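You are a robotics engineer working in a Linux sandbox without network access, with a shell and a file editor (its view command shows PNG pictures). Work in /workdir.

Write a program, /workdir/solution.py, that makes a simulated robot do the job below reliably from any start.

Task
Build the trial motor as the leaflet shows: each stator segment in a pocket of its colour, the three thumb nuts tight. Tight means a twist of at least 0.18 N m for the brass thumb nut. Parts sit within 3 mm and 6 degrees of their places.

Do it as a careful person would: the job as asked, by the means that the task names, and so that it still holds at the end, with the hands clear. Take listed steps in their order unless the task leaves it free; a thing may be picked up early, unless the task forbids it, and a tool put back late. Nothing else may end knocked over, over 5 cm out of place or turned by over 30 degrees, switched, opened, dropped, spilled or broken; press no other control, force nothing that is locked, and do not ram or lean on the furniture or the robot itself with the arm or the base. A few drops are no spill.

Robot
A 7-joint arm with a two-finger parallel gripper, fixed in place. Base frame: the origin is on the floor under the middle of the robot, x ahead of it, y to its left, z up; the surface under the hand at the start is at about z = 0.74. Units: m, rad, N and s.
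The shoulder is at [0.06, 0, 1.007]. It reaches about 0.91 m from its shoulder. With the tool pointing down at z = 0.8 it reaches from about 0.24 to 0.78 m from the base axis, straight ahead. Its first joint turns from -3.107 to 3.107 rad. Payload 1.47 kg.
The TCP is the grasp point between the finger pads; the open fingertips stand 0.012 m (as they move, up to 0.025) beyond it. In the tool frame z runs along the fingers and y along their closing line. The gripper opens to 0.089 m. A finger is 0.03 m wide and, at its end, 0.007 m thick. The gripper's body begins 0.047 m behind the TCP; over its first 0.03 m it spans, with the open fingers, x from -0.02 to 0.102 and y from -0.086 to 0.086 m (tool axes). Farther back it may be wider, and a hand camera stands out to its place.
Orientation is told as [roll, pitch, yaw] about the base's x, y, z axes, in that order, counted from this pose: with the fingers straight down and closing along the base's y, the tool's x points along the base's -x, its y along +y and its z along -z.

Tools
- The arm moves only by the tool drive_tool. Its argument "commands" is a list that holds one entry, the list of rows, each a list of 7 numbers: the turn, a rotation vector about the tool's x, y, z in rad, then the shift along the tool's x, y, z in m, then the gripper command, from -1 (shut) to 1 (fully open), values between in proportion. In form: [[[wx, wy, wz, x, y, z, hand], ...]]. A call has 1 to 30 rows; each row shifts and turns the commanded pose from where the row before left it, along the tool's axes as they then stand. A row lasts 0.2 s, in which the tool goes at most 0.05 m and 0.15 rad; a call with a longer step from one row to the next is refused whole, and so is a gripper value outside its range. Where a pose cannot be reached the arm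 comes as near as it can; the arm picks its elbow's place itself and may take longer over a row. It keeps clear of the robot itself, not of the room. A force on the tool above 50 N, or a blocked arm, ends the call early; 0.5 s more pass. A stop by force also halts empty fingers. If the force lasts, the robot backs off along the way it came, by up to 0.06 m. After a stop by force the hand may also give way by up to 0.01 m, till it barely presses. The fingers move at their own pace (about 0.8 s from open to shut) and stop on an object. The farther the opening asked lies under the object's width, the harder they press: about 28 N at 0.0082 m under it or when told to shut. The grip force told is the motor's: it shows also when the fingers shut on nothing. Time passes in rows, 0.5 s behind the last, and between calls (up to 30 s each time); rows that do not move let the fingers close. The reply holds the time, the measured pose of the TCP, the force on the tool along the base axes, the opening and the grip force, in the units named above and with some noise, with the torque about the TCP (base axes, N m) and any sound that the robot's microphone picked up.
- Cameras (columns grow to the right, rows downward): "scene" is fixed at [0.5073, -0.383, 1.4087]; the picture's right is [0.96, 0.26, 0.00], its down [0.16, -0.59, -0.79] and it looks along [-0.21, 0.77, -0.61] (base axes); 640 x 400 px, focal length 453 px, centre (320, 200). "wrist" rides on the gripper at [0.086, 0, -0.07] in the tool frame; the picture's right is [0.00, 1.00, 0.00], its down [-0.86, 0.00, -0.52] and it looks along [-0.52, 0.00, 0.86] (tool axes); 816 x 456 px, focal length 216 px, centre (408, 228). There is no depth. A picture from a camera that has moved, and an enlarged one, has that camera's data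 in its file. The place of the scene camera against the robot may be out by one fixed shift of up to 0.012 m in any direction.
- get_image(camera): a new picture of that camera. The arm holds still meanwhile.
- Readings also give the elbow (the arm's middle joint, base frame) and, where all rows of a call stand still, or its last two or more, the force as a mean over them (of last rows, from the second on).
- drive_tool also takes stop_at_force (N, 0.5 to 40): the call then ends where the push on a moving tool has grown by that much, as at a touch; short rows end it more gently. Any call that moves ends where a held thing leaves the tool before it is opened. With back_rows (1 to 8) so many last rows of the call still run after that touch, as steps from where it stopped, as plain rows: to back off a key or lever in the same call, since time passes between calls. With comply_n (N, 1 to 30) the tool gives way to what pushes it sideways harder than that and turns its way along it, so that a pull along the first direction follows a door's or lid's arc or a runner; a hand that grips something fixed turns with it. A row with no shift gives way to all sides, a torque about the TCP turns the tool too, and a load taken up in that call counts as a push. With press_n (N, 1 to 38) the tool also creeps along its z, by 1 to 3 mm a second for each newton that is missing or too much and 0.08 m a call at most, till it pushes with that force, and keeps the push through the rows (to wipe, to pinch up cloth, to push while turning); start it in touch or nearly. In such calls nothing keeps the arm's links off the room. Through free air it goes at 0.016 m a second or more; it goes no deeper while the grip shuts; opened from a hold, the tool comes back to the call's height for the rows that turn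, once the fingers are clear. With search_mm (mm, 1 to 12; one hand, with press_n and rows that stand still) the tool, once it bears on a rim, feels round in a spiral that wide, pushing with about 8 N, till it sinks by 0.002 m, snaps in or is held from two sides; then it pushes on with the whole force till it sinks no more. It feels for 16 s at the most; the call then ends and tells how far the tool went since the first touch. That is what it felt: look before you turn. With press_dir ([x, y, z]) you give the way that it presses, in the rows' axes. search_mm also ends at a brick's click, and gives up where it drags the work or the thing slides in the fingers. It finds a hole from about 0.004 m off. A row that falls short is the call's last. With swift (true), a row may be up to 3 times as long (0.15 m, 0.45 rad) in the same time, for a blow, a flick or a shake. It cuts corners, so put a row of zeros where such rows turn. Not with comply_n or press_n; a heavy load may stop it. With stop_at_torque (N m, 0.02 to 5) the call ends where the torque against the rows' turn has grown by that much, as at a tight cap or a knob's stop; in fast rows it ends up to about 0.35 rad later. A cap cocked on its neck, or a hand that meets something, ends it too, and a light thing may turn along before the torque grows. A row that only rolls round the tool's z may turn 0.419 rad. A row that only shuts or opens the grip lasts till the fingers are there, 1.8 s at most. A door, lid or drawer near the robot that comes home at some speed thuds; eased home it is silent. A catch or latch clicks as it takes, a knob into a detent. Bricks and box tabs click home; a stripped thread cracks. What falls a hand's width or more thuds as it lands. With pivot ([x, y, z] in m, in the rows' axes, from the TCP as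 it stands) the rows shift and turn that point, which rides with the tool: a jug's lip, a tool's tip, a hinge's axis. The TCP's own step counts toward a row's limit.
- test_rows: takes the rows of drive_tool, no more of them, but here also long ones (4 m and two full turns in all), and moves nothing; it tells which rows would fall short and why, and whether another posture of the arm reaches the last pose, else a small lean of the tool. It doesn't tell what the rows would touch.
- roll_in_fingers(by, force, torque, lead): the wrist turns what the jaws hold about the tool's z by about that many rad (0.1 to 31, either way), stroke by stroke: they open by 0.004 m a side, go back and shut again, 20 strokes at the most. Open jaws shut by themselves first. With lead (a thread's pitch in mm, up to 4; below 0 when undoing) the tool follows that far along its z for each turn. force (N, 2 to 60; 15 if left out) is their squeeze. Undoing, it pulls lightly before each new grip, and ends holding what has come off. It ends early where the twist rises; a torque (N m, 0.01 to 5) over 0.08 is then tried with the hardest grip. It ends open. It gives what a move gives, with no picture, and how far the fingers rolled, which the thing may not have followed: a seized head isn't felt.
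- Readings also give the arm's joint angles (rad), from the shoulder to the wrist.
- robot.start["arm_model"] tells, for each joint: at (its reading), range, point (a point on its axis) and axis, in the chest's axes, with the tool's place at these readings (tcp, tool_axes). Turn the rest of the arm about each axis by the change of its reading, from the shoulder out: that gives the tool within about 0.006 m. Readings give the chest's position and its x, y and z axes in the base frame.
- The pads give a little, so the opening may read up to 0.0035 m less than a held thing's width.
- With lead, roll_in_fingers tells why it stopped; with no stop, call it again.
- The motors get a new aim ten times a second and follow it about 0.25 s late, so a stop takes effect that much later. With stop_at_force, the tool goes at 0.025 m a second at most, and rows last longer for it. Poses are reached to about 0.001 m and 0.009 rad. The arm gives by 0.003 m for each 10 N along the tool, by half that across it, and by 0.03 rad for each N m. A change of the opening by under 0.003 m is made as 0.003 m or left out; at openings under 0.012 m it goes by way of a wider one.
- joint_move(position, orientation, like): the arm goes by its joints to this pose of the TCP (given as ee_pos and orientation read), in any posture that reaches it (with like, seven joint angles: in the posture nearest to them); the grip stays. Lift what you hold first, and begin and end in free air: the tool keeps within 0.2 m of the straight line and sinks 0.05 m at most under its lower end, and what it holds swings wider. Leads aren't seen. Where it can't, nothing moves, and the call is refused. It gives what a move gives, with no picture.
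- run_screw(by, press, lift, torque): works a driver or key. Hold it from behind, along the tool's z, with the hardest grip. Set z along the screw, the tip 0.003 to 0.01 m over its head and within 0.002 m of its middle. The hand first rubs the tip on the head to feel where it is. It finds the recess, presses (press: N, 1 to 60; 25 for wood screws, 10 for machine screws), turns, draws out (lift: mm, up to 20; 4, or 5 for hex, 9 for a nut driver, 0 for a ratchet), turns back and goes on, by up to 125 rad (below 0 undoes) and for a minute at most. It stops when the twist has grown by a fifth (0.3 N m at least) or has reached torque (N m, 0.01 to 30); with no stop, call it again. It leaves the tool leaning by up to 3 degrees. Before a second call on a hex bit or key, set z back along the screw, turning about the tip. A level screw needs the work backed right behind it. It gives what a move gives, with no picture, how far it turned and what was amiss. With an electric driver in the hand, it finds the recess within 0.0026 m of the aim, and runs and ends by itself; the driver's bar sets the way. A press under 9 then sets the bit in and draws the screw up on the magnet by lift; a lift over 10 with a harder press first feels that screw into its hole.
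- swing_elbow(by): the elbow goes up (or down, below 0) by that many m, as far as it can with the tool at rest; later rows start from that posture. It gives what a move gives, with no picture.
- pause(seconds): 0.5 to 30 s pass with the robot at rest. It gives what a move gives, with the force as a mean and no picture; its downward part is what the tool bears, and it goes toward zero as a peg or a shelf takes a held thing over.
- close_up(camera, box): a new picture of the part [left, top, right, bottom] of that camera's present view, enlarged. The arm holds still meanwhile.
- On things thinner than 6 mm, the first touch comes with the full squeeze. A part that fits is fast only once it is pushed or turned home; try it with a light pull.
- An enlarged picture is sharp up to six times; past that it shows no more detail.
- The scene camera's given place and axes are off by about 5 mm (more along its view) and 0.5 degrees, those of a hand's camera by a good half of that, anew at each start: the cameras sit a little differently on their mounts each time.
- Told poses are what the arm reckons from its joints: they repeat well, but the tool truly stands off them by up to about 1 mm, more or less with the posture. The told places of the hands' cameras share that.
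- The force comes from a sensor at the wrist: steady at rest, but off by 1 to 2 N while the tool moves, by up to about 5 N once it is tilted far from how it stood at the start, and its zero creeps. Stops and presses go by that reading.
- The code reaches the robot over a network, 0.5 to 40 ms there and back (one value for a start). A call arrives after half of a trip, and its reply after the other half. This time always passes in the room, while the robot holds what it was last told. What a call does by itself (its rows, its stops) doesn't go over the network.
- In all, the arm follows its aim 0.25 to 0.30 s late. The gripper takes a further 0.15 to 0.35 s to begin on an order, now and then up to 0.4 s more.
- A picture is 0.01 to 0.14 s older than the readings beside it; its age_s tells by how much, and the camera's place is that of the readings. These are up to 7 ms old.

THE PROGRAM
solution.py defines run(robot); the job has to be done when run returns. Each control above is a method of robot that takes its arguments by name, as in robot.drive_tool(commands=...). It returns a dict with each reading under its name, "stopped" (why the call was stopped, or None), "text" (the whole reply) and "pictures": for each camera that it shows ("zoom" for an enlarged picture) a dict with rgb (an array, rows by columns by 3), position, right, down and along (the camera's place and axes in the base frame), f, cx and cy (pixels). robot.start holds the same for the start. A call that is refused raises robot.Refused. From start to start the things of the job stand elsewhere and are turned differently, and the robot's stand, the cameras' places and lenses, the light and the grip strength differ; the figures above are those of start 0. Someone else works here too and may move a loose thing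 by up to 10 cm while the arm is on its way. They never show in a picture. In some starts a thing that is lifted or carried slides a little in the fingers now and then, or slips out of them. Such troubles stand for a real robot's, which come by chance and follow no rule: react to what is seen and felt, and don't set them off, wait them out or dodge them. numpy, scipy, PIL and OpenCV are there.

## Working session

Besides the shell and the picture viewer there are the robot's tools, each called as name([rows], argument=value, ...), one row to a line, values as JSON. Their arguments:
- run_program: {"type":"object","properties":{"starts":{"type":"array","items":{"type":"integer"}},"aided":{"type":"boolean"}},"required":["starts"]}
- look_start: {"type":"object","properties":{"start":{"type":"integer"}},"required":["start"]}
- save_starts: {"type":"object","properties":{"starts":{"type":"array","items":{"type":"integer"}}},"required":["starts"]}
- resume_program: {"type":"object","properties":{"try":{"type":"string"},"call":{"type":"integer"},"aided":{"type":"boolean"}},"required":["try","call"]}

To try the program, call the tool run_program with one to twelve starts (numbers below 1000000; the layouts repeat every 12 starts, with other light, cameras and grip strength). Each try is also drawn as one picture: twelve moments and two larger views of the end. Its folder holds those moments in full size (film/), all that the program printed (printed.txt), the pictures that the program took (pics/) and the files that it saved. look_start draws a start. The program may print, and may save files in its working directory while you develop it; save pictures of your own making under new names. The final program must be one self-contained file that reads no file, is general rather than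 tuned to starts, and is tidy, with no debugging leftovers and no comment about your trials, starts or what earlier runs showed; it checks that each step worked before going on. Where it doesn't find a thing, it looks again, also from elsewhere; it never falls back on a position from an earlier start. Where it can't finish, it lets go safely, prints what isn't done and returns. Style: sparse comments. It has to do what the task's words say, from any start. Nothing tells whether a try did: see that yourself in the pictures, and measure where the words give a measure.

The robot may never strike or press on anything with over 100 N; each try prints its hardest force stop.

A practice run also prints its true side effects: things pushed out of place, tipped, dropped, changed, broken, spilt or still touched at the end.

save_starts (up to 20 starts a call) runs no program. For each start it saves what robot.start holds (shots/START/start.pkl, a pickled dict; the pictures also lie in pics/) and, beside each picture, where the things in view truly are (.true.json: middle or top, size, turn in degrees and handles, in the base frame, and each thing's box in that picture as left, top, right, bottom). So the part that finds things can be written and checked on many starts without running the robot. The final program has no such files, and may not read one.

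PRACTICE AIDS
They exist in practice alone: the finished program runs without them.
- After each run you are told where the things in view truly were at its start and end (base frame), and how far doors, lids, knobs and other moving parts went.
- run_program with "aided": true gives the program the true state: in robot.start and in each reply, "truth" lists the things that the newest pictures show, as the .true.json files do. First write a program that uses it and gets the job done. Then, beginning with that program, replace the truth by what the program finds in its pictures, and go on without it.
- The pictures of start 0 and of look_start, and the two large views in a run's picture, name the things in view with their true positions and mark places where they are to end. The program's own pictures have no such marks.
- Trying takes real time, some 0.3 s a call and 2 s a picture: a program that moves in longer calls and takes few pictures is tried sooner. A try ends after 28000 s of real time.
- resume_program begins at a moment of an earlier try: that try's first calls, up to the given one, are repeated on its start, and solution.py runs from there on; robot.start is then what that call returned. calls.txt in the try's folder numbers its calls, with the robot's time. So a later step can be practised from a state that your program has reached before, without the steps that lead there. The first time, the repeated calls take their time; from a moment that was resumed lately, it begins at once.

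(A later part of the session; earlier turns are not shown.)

```bash
cd /workdir && cat src/z_job.py
```

```text
# ---------------------------------------------------------------- the job

NUT_TORQUE, SNUG = .28, .04
RUN_DOWN = [(13., NUT_TORQUE), (13., NUT_TORQUE), (5., NUT_TORQUE), (8., SNUG)]
TIGHTEN = [(13., NUT_TORQUE)] * 6
NUDGES = np.array([[0, 0, 0], [0, 0, 0], [0, 0, 0], [1, 0, 0], [-.5, .87, 0], [-.5, -.87, 0]]) * MM


@dataclass
class Fit:
    """How a part goes in. The heights are those of its foot over the table."""
    kind: str
    home: float         # where it rests
    entry: float        # where it may first touch
    caught: float       # below this it has found its seat
    release: float      # the opening that lets it go
    pusher: float       # the opening for pressing on it
    top: float          # the face that is pressed on, over its foot
    drop: float = 0.    # how far it slides home by itself
    force: float = 8.   # the push that sets it in
    firm: float = 14.   # the push that brings it home

    @property
    def press_fit(self):
        return self.firm > 20


ROTOR = Fit('rotor', .02, .074, .03, .034, 0., .118, drop=.0005)
UPPER_BEARING = Fit('bearing', .104, .138, .135, .042, .015, .016, firm=35.)
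LEAFLET_STEPS = [
    Fit('bearing', .022, .044, .0292, .04, 0., .016, firm=44.),
    *[Fit(colour, .03, .074, .046, .038, 0., .044, drop=.009) for colour in ('red', 'yellow', 'blue') for _ in range(3)],
    ROTOR,
    Fit('ring', .074, .1085, .09, .028, .07, .011, force=10.),
    *[Fit('spacer', .078, .1085, .097, .025, .01, .016, force=6.)] * 3,
    Fit('shield', .094, .138, .101, .056, .033, .018),
    UPPER_BEARING,
    *[Fit('nut', .1, .1085, .1072, .04, .04, .016, force=4.)] * 3]


class Job(Handling):
    """Goes through the leaflet's steps."""

    def __init__(self, robot):
        super().__init__(robot)
        self.seat, self.regrasps = None, 0
        self.setbacks = (Trouble, ValueError, robot.Refused)

    def seats(self, fit):
        """The poses that the part may end in."""
        if fit.kind in PAINT:
            poses = [p for p, c in zip(self.pockets, self.colours) if c == fit.kind]
        elif fit.kind in ('ring', 'shield'):
            poses = [self.studs @ upright([0, 0, 0], a) for a in THIRDS]
        else:
            places = self.studs(STUD_RADIUS * heading(THIRDS)) if fit.kind in ('spacer', 'nut') else [self.housing.p]
            poses = [upright(p, a) for p in places for a in ALL_ROUND]
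        poses = [pose + fit.home * UP for pose in poses]
        return [pose for pose in poses if all(p.kind.name != fit.kind or norm(pose.p - p.pose.p) > .01 for p in self.built)]

    def choose_seat(self, fit):
        on_part, points = self.load.held.inv(), self.obstacles()
        options = [(self.strain(s @ on_part) + cramped(self.gap(s @ on_part + fit.drop * UP, fit.release, points)), s)
                   for s in self.seats(fit) if self.arm.reaches(s @ on_part)]
        if not options:
            raise Trouble(f'the {fit.kind} is held the wrong way for its seat')
        return min(options, key=lambda o: o[0])[1]

    def foot(self):
        return (self.arm.pose @ self.load.held).p[2] - self.table

    def line_up(self, fit, seat):
        """Sees how the part lies in the fingers, and gives the hand's pose that puts it on its seat."""
        doubtful = not self.measure_load(.13 if self.regrasps < 2 else .25)
        held = self.load.held
        doubtful |= fit.kind == 'nut' and (held.tilt > .05 or norm(held.p[:2]) > .002)
        goal = seat @ held.inv()
        if doubtful and self.regrasps < 4 or not self.arm.reaches(goal):
            self.regrasps += 1
            raise Trouble(f'the {fit.kind} has slid in the fingers')
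        return goal

    def insert(self, fit, seat):
        """Lowers the held part into its seat till it is caught there."""
        arm = self.arm
        near, clear = ((fit.entry - fit.home + h) * UP for h in (.008, .016))
        self.travel(seat @ self.load.held.inv() + clear)
        for nudge in NUDGES:
            goal = self.line_up(fit, seat) + nudge
            if apart(arm.pose, goal)[1] < .06:
                self.settle(goal + near)
                self.check_hold(arm.feel(goal + fit.drop * UP, fit.force))
                if self.foot() < fit.caught:
                    return
            self.drive(straight(arm.aim, goal + clear, .015, .06) + [goal + clear])
        raise Trouble(f'the {fit.kind} does not go into its seat')

    def leave(self, fit, seat):
        """Takes the caught part as far as the hold on it allows, and lets go."""
        goal, self.load = seat @ self.load.held.inv(), None
        if fit.press_fit:
            self.push(goal.p + max(0., self.arm.pose.p[2] - .005 - goal.p[2]) * UP, 15)
        elif fit.kind == 'nut':
            self.turn(seat, RUN_DOWN)
        self.let_go(fit.release, .07)

    def push(self, goal, limit):
        """Pushes straight down till the TCP is at the goal or the force at its limit, and eases off."""
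        arm = self.arm
        R, out = arm.pose.R, heading(arm.azimuth(goal))
        for _ in range(30):
            step = min(.004, (limit - arm.force[2]) / 1700, arm.pose.p[2] - goal[2] + .001)
            if arm.pose.p[2] < goal[2] or arm.force[2] > limit - 1.2:
                break
            side = (.5 * (goal - arm.pose.p) + arm.force / 4000) * FLAT - .15 * step * out
            if arm.move(arm.aim + (side - step * UP)):
                break
        arm.follow(straight(arm.aim, Pose(goal * FLAT + arm.pose.p[2] * UP, R), .01))

    def come_over(self, fit, seat, tips, anew=False):
        """Goes over a seated part, and gives the pose in which the fingertips are that high over its foot."""
        arm, points = self.arm, np.vstack([self.obstacles(), seat(KINDS[fit.kind].body)])
        poses = [Pose(seat.p + (tips + tip(fit.pusher)) * UP, hand(a)) for a in seat.yaw + ALL_ROUND]
        goal = min(filter(arm.reaches, poses), key=lambda p: self.strain(p) + 2 * anew * abs(np.cos(p.yaw - arm.pose.yaw))
                   + cramped(self.gap(p + .003 * UP, fit.pusher, points)))
        over = goal + (fit.entry - fit.home + fit.top - tips + .005) * UP
        arm.grip(fit.pusher)
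        self.travel(over)
        self.settle(over)
        return goal

    def press(self, fit, seat, force, anew=False):
        """Presses on the part, if a force is given, and feels how high it then stands."""
        arm = self.arm
        level = self.come_over(fit, seat, fit.top, anew)
        down = level + -.005 * UP
        if arm.feel(down, 4) and force:
            self.push(down.p, min(44, force))
            self.rise(.005)
            arm.feel(down, 3)
        proud = arm.pose.p[2] - level.p[2]
        self.rise(.06)
        return proud

    def turn(self, seat, stages):
        """Rolls the nut by stages of angle and torque; tells after what angle it resisted, if it did."""
        arm, rolled, stalls = self.arm, 0., 0
        for angle, torque in stages:
            if rolled:
                self.settle(Pose(seat.p + (.0075 + tip(.026)) * UP, hand(arm.pose.yaw)))
            reply = self.robot.roll_in_fingers(by=angle, force=15., torque=torque, lead=1.)
            stopped = arm.read(reply) or ''
            arm.aim, arm.asked = arm.pose, arm.width
            rolled += reply['fingers rolled']
            if arm.width < .02:
                self.lost = seat.p
                raise Trouble('the nut is not between the fingers')
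            stalls += any(float(twist) > .21 for twist in re.findall(r'slip, at about ([\d.]+) N m', stopped))
            if 'twist at the wrist rose' in stopped or stalls > 1:
                return rolled

    def tighten(self, fit, seat):
        """Takes a nut that is on its stud, turns it tight and tells by what angle."""
        goal = self.come_over(fit, seat, .006)
        if self.arm.feel(goal, 5):
            raise Trouble('the fingers do not get round the nut')
        rolled = self.turn(seat, TIGHTEN)
        if rolled is None:
            raise Trouble('the nut does not get tight')
        self.let_go(fit.release, .07)
        return rolled

    def inspect(self, fit, seat):
        """How high the picture shows the part over its seat; None if it does not show it there."""
        kind, arm = KINDS[fit.kind], self.arm
        if norm((arm.pose.p - seat.p)[:2]) > .02 or arm.pose.tilt > .2:
            self.travel(Pose(seat.p + (kind.height + .09) * UP, hand(arm.azimuth(seat.p))))
        view = self.view(seat([0, 0, kind.looks.face]), 1.7 if kind.radius > .05 else 2.5)
        score, pose = max((refine([view], kind.outline, seat + h * UP, (.0004, .0004, .003, .004, .004, .02))
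                           for h in np.arange(0, fit.entry - fit.home + .004, .004)), key=lambda f: f[0])
        return pose.p[2] - seat.p[2] if score > .5 else None

    def secure(self, fit, seat):
        """Brings the part right down in its seat, and tells whether it is."""
        for attempt in range(8 if fit.press_fit else 4):
            proud = None if fit.press_fit else self.inspect(fit, seat)
            if proud is not None and -.0035 < proud < .002:
                return True
            if fit.kind == 'nut':
                if self.tighten(fit, seat) < 2 and proud is None:
                    return True
                continue
            proud = self.press(fit, seat, fit.firm + 4 * attempt, attempt > 0)
            if proud < .0015 + .0002 * attempt:
                return proud > -.0035
        return False

    def lower_rotor(self, seat, proud, anew):
        """Takes a raised rotor by its shaft, which sets it upright, and brings it down."""
        arm, fit = self.arm, replace(ROTOR, pusher=.03)
        goal = self.come_over(fit, seat, fit.top + proud - .015, anew) + (tip(.012) - tip(fit.pusher)) * UP
        arm.feel(goal, 4)
        arm.grip(0.)
        arm.feel(goal + .002 * UP, 15)
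        arm.feel(goal + -proud * UP, 15)
        self.let_go(fit.pusher, .06)
        self.press(ROTOR, seat, UPPER_BEARING.firm)

    def check_shaft(self):
        """Feels whether the rotor and the upper bearing are still right down, and brings them back if they are not."""
        rotor, bearing = (self.built[LEAFLET_STEPS.index(fit)].pose for fit in (ROTOR, UPPER_BEARING))
        for attempt in range(6):
            proud = self.press(ROTOR, rotor, 0)
            if proud > .002:
                self.lower_rotor(rotor, proud, attempt > 0)
            elif abs(self.press(UPPER_BEARING, bearing, 0)) > .002:
                self.secure(UPPER_BEARING, bearing)
            elif proud > -.0035:
                return
        raise Hopeless('the rotor and the upper bearing do not sit right')

    def recover(self):
        """Empties the hand after a step has gone wrong, and finds out where the part is."""
        if self.load:
            self.put_down()
            self.seat = None
        self.unwind()
        self.rise_to(.19)
        if self.lost is not None and self.left:
            fit = self.left[0]
            if not self.seat or norm((self.lost - self.seat.p)[:2]) > .05 or self.inspect(fit, self.seat) is None:
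                self.seat = None
                self.look_round(fit.kind, self.lost)
                self.clear_fixture(fit.kind)
        self.lost = None

    @property
    def left(self):
        return LEAFLET_STEPS[len(self.built):]

    def mount_part(self):
        fit = self.left[0]
        if not self.seat:
            self.fetch(fit.kind, self.seats(fit))
            self.seat = self.choose_seat(fit)
            self.insert(fit, self.seat)
            if fit.press_fit and self.foot() < fit.home + .0025:
                # A bearing that goes in slack would not stay put; it sits fast once it is turned a little.
                self.drive(straight(self.arm.aim, self.arm.aim + .02 * UP, .004))
                self.seat = self.seat @ upright([0, 0, 0], TAU / 24)
                self.insert(fit, self.seat)
            self.leave(fit, self.seat)
        if not self.secure(fit, self.seat):
            self.seat, self.lost = None, self.seat.p
            raise Trouble(f'the {fit.kind} does not sit right')
        self.built.append(Part(KINDS[fit.kind], self.seat))
        self.seat, self.regrasps, self.searches = None, 0, 0

    def tighten_nuts(self):
        """Goes round twice, with all three nuts down on the shield, so that it is clamped evenly."""
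        for fit, part in 2 * list(zip(LEAFLET_STEPS, self.built)):
            if fit.kind == 'nut':
                self.tighten(fit, part.pose)

    def persist(self, step):
        for attempt in range(16):
            try:
                if attempt:
                    self.recover()
                return step()
            except self.setbacks as trouble:
                print(f'Trying again, as {trouble}.')
        raise Hopeless('a step keeps failing')

    def build(self):
        self.persist(self.explore)
        for fit in self.left:
            self.persist(self.remember_fixture)
            self.persist(self.mount_part)
            if fit is UPPER_BEARING:
                self.persist(self.check_shaft)
        self.persist(self.tighten_nuts)
        self.persist(self.check_shaft)

    def withdraw(self):
        """Leaves the hand empty and clear of everything."""
        for _ in range(4):
            try:
                if self.load:
                    self.put_down()
                return self.rise_to(.25)
            except self.setbacks as trouble:
                print(f'The hand is not clear yet, as {trouble}.')


def run(robot):
    job = Job(robot)
    try:
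        job.build()
        print('The motor is built, and its nuts are tight.')
    except Exception as trouble:
        left = [fit.kind for fit in job.left] + ['tightening the nuts and checking the shaft']
        print(f'Stopped, as {trouble}. Not done: {", ".join(left)}.')
    job.withdraw()
```

```bash
cd /workdir && cp -r src dev/old/src15 && cat src/a_head.py src/f_arm.py src/h_handling.py
```

```text
"""Builds the trial motor step by step as its leaflet shows, guided by the wrist camera and by touch."""
import re
from contextlib import suppress
from dataclasses import dataclass, replace

import cv2
import numpy as np
from scipy.ndimage import gaussian_filter1d, maximum_filter1d
from scipy.optimize import least_squares
from scipy.spatial import ConvexHull, cKDTree
from scipy.spatial.distance import cdist
from scipy.spatial.transform import Rotation

MM = 1e-3
TAU = 2 * np.pi
EX, EY, UP = np.eye(3)
FLAT = np.array([1., 1., 0.])
DOWN = np.diag([-1., 1., -1.])
TABLE_GUESS = .74
CAMERA_AT = np.array([.086, 0., -.07])


class Trouble(Exception):
    """A step did not work out."""


class Hopeless(Exception):
    """Trying the step again would not help."""


def rot(v):
    return Rotation.from_rotvec(np.asarray(v, float)).as_matrix()


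def rotvec(R):
    return Rotation.from_matrix(R).as_rotvec()


def norm(v):
    return np.linalg.norm(v, axis=-1)


def unit(v):
    return v / np.maximum(norm(v), 1e-12)[..., None]


def wrap(a, period=TAU):
    return (a + period / 2) % period - period / 2


def heading(a):
    return np.stack([np.cos(a), np.sin(a), np.zeros_like(a, float)], -1)


def bearing_of(v):
    return np.arctan2(v[1], v[0])


@dataclass
class Pose:
    p: np.ndarray
    R: np.ndarray

    def __matmul__(self, other):
        return Pose(self.p + self.R @ other.p, self.R @ other.R)

    def __call__(self, points):
        return np.asarray(points) @ self.R.T + self.p

    def __add__(self, shift):
        return Pose(self.p + shift, self.R)

    def inv(self):
        return Pose(-self.R.T @ self.p, self.R.T)

    @property
    def yaw(self):
        return bearing_of(self.R[:, 0])

    @property
    def tilt(self):
        return np.arccos(min(1., abs(self.R[2, 2])))


def upright(p, yaw=0.):
    return Pose(np.array(p, float), rot(yaw * UP))


ORIGIN = upright([0, 0, 0])


# ---------------------------------------------------------------- the arm

CAMERA_AXES = np.array([[0, 1, 0], [-.856, 0, -.517], [-.517, 0, .856]]).T
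TWIST_LIMIT = 2.8
LINK_RADIUS = .055
BODY_ROOM = .19


def box_gap(points, boxes):
    """The least distance from the points to the boxes, below zero inside one."""
    near = points[((points > boxes.min((0, 1)) - .03) & (points < boxes.max((0, 1)) + .03)).all(1)]
    d = np.maximum(boxes[:, :1] - near, near - boxes[:, 1:])
    return (norm(np.maximum(d, 0)) + np.minimum(d.max(-1), 0)).min(initial=.03)


def lowest(pose, boxes):
    return pose.p[2] + (boxes * pose.R[2]).min(1).sum(1).min()


def between(a, b, t):
    return Pose(a.p + t * (b.p - a.p), a.R @ rot(t * rotvec(a.R.T @ b.R)))


def apart(a, b):
    return norm(b.p - a.p), norm(rotvec(a.R.T @ b.R))


def straight(a, b, step=.03, turn=.12):
    distance, angle = apart(a, b)
    n = int(max(distance / step, angle / turn)) + 1
    return [between(a, b, (i + 1) / n) for i in range(n)]


class Arm:
    """Keeps track of the commanded pose and turns paths into rows."""

    def __init__(self, robot):
        model = robot.start['arm_model']
        joints = np.array(model['point']) + robot.start['chest position']
        along = np.array(model['tool_axes'][2])
        to_tcp = np.array(model['tcp']) - model['point'][5]
        self.robot, self.shoulder = robot, joints[1]
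        self.span = norm(joints[3] - joints[1]) + norm(joints[5] - joints[3])
        self.length, self.crank = to_tcp @ along, norm(np.cross(to_tcp, along))
        self.lens = robot.start['pictures']['wrist']
        self.asked = OPEN
        self.read(robot.start)
        self.aim = self.pose

    def read(self, reply):
        self.reply = reply
        self.pose = Pose(np.array(reply['ee_pos'], float),
                         Rotation.from_euler('xyz', reply['orientation']).as_matrix() @ DOWN)
        self.width, self.force = reply['gripper_width'], np.array(reply['wrist_force'], float)
        return reply.get('stopped')

    def azimuth(self, p):
        return bearing_of(p - self.shoulder)

    def around(self, azimuth, radius, height):
        return self.shoulder * FLAT + radius * heading(azimuth) + height * UP

    def polar(self, pose):
        """Azimuth, radius, height, lean (two) and the wrist's twist of a pose."""
        az = self.azimuth(pose.p)
        R = rot(-az * UP) @ pose.R
        axis = np.cross(-UP, R[:, 2])
        lean = unit(axis) * np.arctan2(norm(axis), -R[2, 2])
        return np.array([az, norm((pose.p - self.shoulder)[:2]), pose.p[2], *lean[:2],
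                         -bearing_of(rot(-lean) @ R[:, 0])])

    def unpolar(self, c):
        return Pose(self.around(*c[:3]), rot(c[0] * UP) @ rot([c[3], c[4], 0]) @ hand(-c[5]))

    def wrist(self, pose):
        z, out = pose.R[:, 2], heading(self.azimuth(pose.p))
        return pose.p - self.length * z - self.crank * unit(out - (out @ z) * z)

    def links(self, pose):
        """Middles of balls that hold the wrist and the forearm."""
        wrist = self.wrist(pose)
        side, back = heading(self.azimuth(wrist) + TAU / 4), unit(self.shoulder - wrist)
        return wrist + np.array([.03 * side, -.03 * side, .06 * back, .12 * back, .18 * back])

    def spare(self, pose):
        return self.span - norm(self.wrist(pose) - self.shoulder)

    def leeway(self, pose):
        """How much nearer to the robot's body the wrist may come."""
        return (self.wrist(pose) - self.shoulder) @ heading(self.azimuth(pose.p)) - BODY_ROOM

    def reaches(self, pose):
        az, *_, twist = self.polar(pose)
        return self.spare(pose) > .006 and self.leeway(pose) > 0 and abs(twist) + pose.tilt < TWIST_LIMIT and abs(az) < 1.95

    def drawn_in(self, pose):
        """The pose, nearer to the base if it is out of reach."""
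        while self.spare(pose) < .005 and norm((pose.p - self.shoulder)[:2]) > .3:
            pose = pose + -.003 * heading(self.azimuth(pose.p))
        return pose

    def swing(self, a, b, step=.04, turn=.13):
        """A path round the base that starts and ends softly; the hand tips over only in the arm's plane."""
        a, b = self.polar(a), self.polar(b)
        knots = np.array([a, a, b, b])
        if abs(a[4] - b[4]) > .3:
            knots[1:3, 3] = 0.
        d = np.diff(knots, axis=0)
        marks = np.cumsum(np.r_[0, 1e-6 + np.maximum(np.hypot(d[:, 0] * max(a[1], b[1]), d[:, 1]) / step,
                                                     (abs(d[:, 0] - d[:, 5]) + norm(d[:, 3:5])) / turn)])
        n = int(marks[-1])
        steps = np.ones(n + 1) if n < 2 else np.r_[.5, np.ones(n), .5]
        at = np.cumsum(np.r_[0, steps]) / steps.sum() * marks[-1]
        return [self.unpolar(c) for c in np.array([np.interp(at, marks, column) for column in knots.T]).T]

    def follow(self, path, **options):
        """Drives through the poses and tells why it stopped early, if it did."""
        grip = float(np.clip(2 * self.asked / OPEN - 1, -1, 1))
        for i in range(0, len(path), 30):
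            piece = path[i:i + 30]
            steps = [a.inv() @ b for a, b in zip([self.aim] + piece, piece)]
            rows = [[*map(float, rotvec(s.R)), *map(float, s.p), grip] for s in steps]
            stopped = self.read(self.robot.drive_tool(commands=[rows], **options))
            distance, angle = apart(self.pose, piece[-1])
            if not stopped and norm(self.force) < 8 and (distance > .012 or angle > .08) and 'press_n' not in options:
                stopped = 'the arm fell short'
            self.aim = self.pose if stopped or 'press_n' in options else piece[-1]
            if stopped:
                return stopped

    def glide(self, path):
        """Follows a path through free air."""
        stopped = self.follow(path)
        if not stopped and norm(self.force) > 12:
            stopped, self.aim = 'something is in the way', self.pose
        return stopped

    def move(self, goal, step=.03, **options):
        return self.follow(straight(self.aim, goal, step), **options)

    def feel(self, goal, force):
        """Goes slowly towards the goal till something is touched."""
        return self.move(goal, .0025, stop_at_force=force)

    def resync(self):
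        """In free air the commanded pose is the measured one, up to rounding."""
        distance, angle = apart(self.aim, self.pose)
        if distance > .001 or angle > .007:
            self.aim = self.pose

    def settle(self, goal):
        for _ in range(4):
            if abs(goal.p - self.pose.p).max() < .00062 and abs(rotvec(goal.R @ self.pose.R.T)).max() < .007:
                break
            self.aim = self.pose
            stopped = self.glide(straight(self.aim, goal) + [goal])
            if stopped:
                return stopped
        self.aim = goal

    def awry(self):
        """Whether the elbow or the wrist has wandered out of the arm's plane, or the wrist is at its end."""
        q = np.abs(self.reply['joint angles'])
        return q[4] > 1.9 or q[6] > 3. or self.pose.tilt < .2 and max(q[2], q[4]) > .5

    def straighten(self):
        """Goes by the joints to a plain posture, with the fingers down at the present height."""
        az, radius, height, _, _, twist = self.polar(self.pose)
        twist = np.clip(twist, -2, 2)
        for higher in (0, .08):
            goal = Pose(self.around(az, np.clip(radius, .4, .52), height + higher), hand(az - twist))
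            orientation = Rotation.from_matrix(goal.R @ DOWN).as_euler('xyz').tolist()
            plain = [float(a) for a in (az, 0, 0, 1.4, 0, 1.4, twist)]
            with suppress(self.robot.Refused):
                self.read(self.robot.joint_move(position=goal.p.tolist(), orientation=orientation, like=plain))
                break
        self.aim = self.pose

    def grip(self, width):
        self.asked = min(max(width, 0.), OPEN)
        return self.follow([self.aim])

    def picture(self, point, zoom):
        x, y, z = (self.pose.inv()(point) - CAMERA_AT) @ CAMERA_AXES
        half = np.array([self.lens['cx'], self.lens['cy']])
        middle = np.clip(half + self.lens['f'] * np.array([x, y]) / max(z, .01), half / zoom, 2 * half - half / zoom)
        box = [int(round(v)) for v in (*(middle - half / zoom), *(middle + half / zoom))]
        return self.robot.close_up(camera='wrist', box=box)['pictures']['zoom']


# ---------------------------------------------------------------- taking and putting down

FIRM_HOLD = (.002, .0006, .0003, .003, .004, .02)
LOOSE_HOLD = (.003, .002, .003, .02, .08, .04)


def cramped(gap):
    return 1500 * max(0., .006 - gap) + 30 * (gap < .0005)


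class Handling(Bench):
    """Plans grasps, takes parts up and puts them down."""

    def __init__(self, robot):
        super().__init__(robot)
        self.tried, self.bad_spots, self.searches = [], [], 0

    def strain(self, pose):
        """The cost of turning the wrist to a pose and of holding it there."""
        twist = self.arm.polar(pose)[5]
        return (.2 * abs(twist - self.arm.polar(self.arm.pose)[5]) + 3 * max(0., abs(twist) + pose.tilt - 2.3)
                + 2 * pose.tilt * abs(twist) + 30 * max(0., .05 - self.arm.leeway(pose)))

    def plan_grasp(self, part, seats):
        """Gives the cheapest grasp on a part, with its cost."""
        arm, kind, options = self.arm, part.kind, []
        for grasp in kind.grasps:
            pose = part.pose @ grasp.pose
            if arm.reaches(pose) and arm.reaches(pose + .03 * UP):
                on_part = (kind.rest or ORIGIN).inv() @ grasp.pose
                suits = grasp.suits and any(arm.reaches(seat @ on_part) for seat in seats)
                detour = 0 if suits else 3 if grasp.rights or not kind.rest else 8
                failures = sum(d < .01 and a < .2 for d, a in (apart(pose, t) for t in self.tried))
                options.append((grasp.cost + detour + 2 * failures + self.strain(pose), replace(grasp, suits=suits), pose))
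        points, best = self.obstacles(part), (np.inf, None)
        for cost, grasp, pose in sorted(options, key=lambda o: o[0]):
            for extra, play in ((0, .016), (1, .008)):
                if cost + extra < best[0]:
                    opening = min(OPEN, grasp.width + grasp.doubt / 2 + (-.011 if grasp.inside else play))
                    total = cost + extra + cramped(min(self.gap(pose + h * UP, opening, points) for h in (0, .025)))
                    if total < best[0]:
                        best = (total, replace(grasp, opening=opening))
        return best

    def over(self, part, grasp, room):
        """The pose above a grasp at which the fingers are that far over the part's top."""
        goal = part.pose @ grasp.pose
        return goal + (part.points[:, 2].max() - lowest(goal, hand_boxes(grasp.width)[:1]) + room) * UP

    def station(self, part, grasp):
        """The pose from which the part is looked at before it is taken; its camera looks from above."""
        pose = self.over(part, grasp, .045)
        if pose.R[2, 0] < -.1:
            pose = Pose(part.pose.p + (part.kind.height + .06) * UP - .03 * heading(pose.yaw), hand(pose.yaw))
        return self.arm.drawn_in(pose)

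    def approach(self, name, seats):
        """Goes over a part of this name, and looks till it is seen where the hand is."""
        part, unclear = None, []
        for _ in range(8):
            choice = [part] if part else [p for p in self.loose if p.kind.name == name]
            if not choice:
                self.look_for(name)
                continue
            (_, grasp), chosen = min(((self.plan_grasp(p, seats), p) for p in choice), key=lambda o: o[0][0])
            if grasp is None:
                self.loose, part = [p for p in self.loose if p not in choice], None
                continue
            station, place = self.station(chosen, grasp), chosen.pose.p
            distance, angle = apart(self.arm.pose, station)
            if part and distance < .012 and angle < .4:
                return part, grasp
            self.arm.asked = grasp.opening
            self.travel(station)
            if self.arm.awry():
                self.unwind()
                self.travel(station)
            seen = self.notice(self.view(place + chosen.kind.looks.face * UP, 1.8), place, .13)
            if chosen in self.loose and any(norm(place - p) < .008 for p in unclear):
                return chosen, grasp
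            self.loose = [p for p in self.loose if p is not chosen]
            seen = [p for p in seen if p.kind.name == name]
            part = next((p for p in seen if norm(p.pose.p - place) < .012), None)
            if not seen:
                unclear.append(place)
                self.look_round(name, place)
        raise Trouble(f'the {name} is not found in reach')

    def look_round(self, name, place):
        """Looks for a part, standing or fallen, near a place."""
        self.may_lie.add(name)
        self.arm.asked = OPEN
        for side in (1, -1) if self.arm.polar(self.arm.pose)[5] > 0 else (-1, 1):
            self.notice(self.overlook(place, side), place, .3)
            if self.missing(name, self.loose) < 1:
                return

    def clear_fixture(self, name):
        """Takes a part that has fallen on the motor back to the table."""
        stray = self.find_stray(name)
        grasp = stray and self.plan_grasp(stray, [])[1]
        if grasp:
            self.lost, self.arm.asked = stray.pose.p, grasp.opening
            self.travel(self.over(stray, grasp, .03))
            self.take(stray, grasp)
            self.lost = None
            self.put_down()

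    def look_for(self, name):
        """Looks over the whole table, from another side each time."""
        self.searches += 1
        if self.searches > 8:
            raise Hopeless(f'no {name} part is found')
        self.may_lie.add(name)
        self.arm.asked = OPEN
        radius, height, side = ((.6, .27, -1), (.45, .27, 1), (.62, .31, 1), (.4, .31, -1))[self.searches % 4]
        self.take_stock(self.sweep(radius, height, side))
        if self.missing(name, self.loose):
            self.clear_fixture(name)

    def take(self, part, grasp):
        arm, kind = self.arm, part.kind
        goal, over = part.pose @ grasp.pose, self.over(part, grasp, .008)
        self.tried.append(goal)
        arm.asked = grasp.opening
        if apart(arm.aim, over)[1] > .15:
            self.drive(straight(arm.aim, arm.drawn_in(over + .03 * UP)))
        self.drive(straight(arm.aim, over) + [over])
        self.settle(over)
        if arm.feel(goal + -grasp.doubt * UP, 5):
            if arm.pose.p[2] > goal.p[2] + .002 + grasp.doubt:
                raise Trouble(f'the fingers met something on the way to the {kind.name}')
            arm.move(arm.pose + (tip(grasp.width - 2 * grasp.doubt) - tip(arm.width) + .001) * UP)
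        arm.grip(grasp.width + .016 if grasp.inside else 0.)
        least, most = max(.005, grasp.width - .006 - 2 * grasp.doubt), grasp.width + .004 + .001 * grasp.cost
        if not grasp.inside and not least < arm.width < most:
            arm.grip(grasp.opening)
            raise Trouble(f'the {kind.name} is not between the fingers')
        planned, actual = grasp.pose.inv(), arm.pose.inv() @ part.pose
        between_tips = grasp.pose([0, 0, tip(grasp.width)])
        R = rot(rotvec(actual.R @ planned.R.T) * EY) @ planned.R
        self.load = Load(kind, Pose(actual(between_tips) * (1 - EY) - R @ between_tips, R), grasp)
        if kind.rest and (grasp.suits or grasp.rights):
            self.load = Load(KINDS[kind.name], self.load.held @ kind.rest, grasp)
        self.loose = [p for p in self.loose if p is not part]
        self.tried.pop()
        stuck = arm.move(arm.drawn_in(over), .005, stop_at_force=5 if grasp.doubt and part.rank < .015 else 20)
        self.check_hold(stuck)
        if stuck:
            self.let_go(grasp.opening, .05)
            raise Trouble(f'the {kind.name} does not come up')

    def fetch(self, name, seats):
        """Takes a part in a grasp that suits its seat, first putting it where that is possible."""
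        for _ in range(6):
            part, grasp = self.approach(name, seats)
            self.take(part, grasp)
            if grasp.suits:
                return
            self.put_down()
        raise Trouble(f'no good hold on the {name} is found')

    def attitudes(self, azimuth):
        """The hand's orientations in which the held part can be put down, with their costs."""
        load = self.load
        if load.grasp.rights:
            return [(hand(azimuth + t, lean), 2 * (max(load.grasp.rights) - lean))
                    for lean in load.grasp.rights for t in (0, -.4, .4, -.8, .8)]
        if load.kind.rest:
            yaws = azimuth + ALL_ROUND[::2]
        else:
            twists = (0., -.4, .4) if load.held.tilt > .2 else (-TAU / 4, TAU / 4)
            yaws = azimuth - np.array(twists) - load.held.inv().yaw
        return [(rot(a * UP) @ load.held.R.T, 0.) for a in yaws]

    def free_place(self):
        """A pose for the held part on a bare spot of the table, from where it is easy to take."""
        arm, load, points = self.arm, self.load, self.obstacles()
        hull = ConvexHull(np.array(self.known_top + list(self.plate(PLATE_BODY)))[:, :2]).equations
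        spots = np.array([arm.around(az, r, self.table) for az in np.arange(-.6, 1.8, .05)
                          for r in np.arange(.36, .69, .025)])
        outside = (spots[:, :2] @ hull[:, :2].T + hull[:, 2]).max(1)
        room = cKDTree(points[:, :2]).query(spots[:, :2])[0] - min(load.kind.radius, .055)
        costs = 3 * norm(spots - arm.pose.p) + 60 * np.maximum(0, .045 - room) + 40 * np.maximum(0, outside + .03)
        costs += sum(10 * (norm(spots - spot) < .07) for spot in self.bad_spots)
        onward = [g for g in load.kind.grasps if load.kind.rest and (g.suits or g.rights)]
        best = (np.inf, None)
        for i in np.argsort(costs)[:80]:
            for R, cost in self.attitudes(arm.azimuth(spots[i])) if costs[i] < best[0] else ():
                body = load.kind.body @ (R @ load.held.R).T
                place = Pose(spots[i] - body.min(0) - np.ptp(body, axis=0) * FLAT / 2, R @ load.held.R)
                pose = place @ load.held.inv()
                cost += costs[i] + self.strain(pose)
                if cost < best[0] and arm.reaches(pose):
                    cost += cramped(self.gap(pose, load.grasp.width + .02, points) - .004)
                    cost += cramped(cKDTree(place(load.kind.body)).query(points, distance_upper_bound=.03)[0].min() - .01)
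                    if onward and cost < best[0]:
                        cost += min([8] + [self.strain(p) + cramped(self.gap(p, g.width + .016, points) - .004)
                                           for g in onward for p in [place @ g.pose] if arm.reaches(p) and arm.spare(p) > .025])
                    best = min(best, (cost, place), key=lambda o: o[0])
        if best[1] is None:
            raise Trouble('there is no room to put the part down')
        return best[1]

    def put_down(self):
        arm, load = self.arm, self.load
        place = self.free_place()
        goal, spot = place @ load.held.inv(), place.p * FLAT + self.table * UP
        self.bad_spots.append(spot)
        self.travel(goal + .05 * UP)
        self.settle(goal + .05 * UP)
        margin = load.slide + load.grasp.doubt
        touched = arm.feel(goal + -margin * UP, 4)
        self.check_hold(touched)
        if not touched or arm.pose.p[2] > goal.p[2] + margin:
            load.slide = min(load.slide + .012, .05)
            raise Trouble('the table is not felt where it should be')
        if load.grasp.suits or load.grasp.rights:
            self.bad_spots.pop()
        self.loose.append(Part(load.kind, upright(spot, place.yaw)))
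        self.let_go(load.grasp.width + (-.011 if load.grasp.inside else .02), load.kind.height + .01)

    def let_go(self, opening, height):
        self.load = None
        self.arm.grip(opening)
        self.rise(height)

    def measure_load(self, margin):
        """Sees how the part lies in the fingers now, if it can; a slide has to match the picture better by that margin."""
        arm, load = self.arm, self.load
        kind, top = load.kind, upright(load.kind.height * UP)

        def outline(eye):
            return moved((shaded_nut_outline if kind.name == 'nut' else kind.outline)(top(eye)), top.inv())
        view = self.view((arm.pose @ load.held)([0, 0, kind.looks.face]), 1.7 if kind.radius > .05 else 2.5)
        view.least_shown = .3
        slack = LOOSE_HOLD if load.grasp.inside else FIRM_HOLD
        score, pose = refine([view], outline, arm.pose @ load.held @ top, slack, (2.5, 2, 1.2, .7, .7), arm.pose.R)
        pads = upright((tip(arm.width) - .004) * UP)
        to_beat, slides = max(score + margin, .55), np.arange(-.003, .019 if kind.name == 'rotor' else .01, .003)
        for pitch in sorted(np.linspace(-.48, .48, 37), key=abs) if kind.name == 'rotor' else [0.]:
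            poses = [arm.pose @ pads @ Pose(z * UP, rot(pitch * EY)) @ pads.inv() @ load.held @ top for z in slides]
            rough = view.search(outline, poses, .009, .0015)[1]
            slid = refine([view], outline, rough, LOOSE_HOLD, (2, 1.2, .7, .7), arm.pose.R)
            if slid[0] > to_beat:
                score, pose = slid
                to_beat = score + .02
            if score > .8:
                break
        if score > .45:
            load.held = arm.pose.inv() @ pose @ top.inv()
        return score > .45
```

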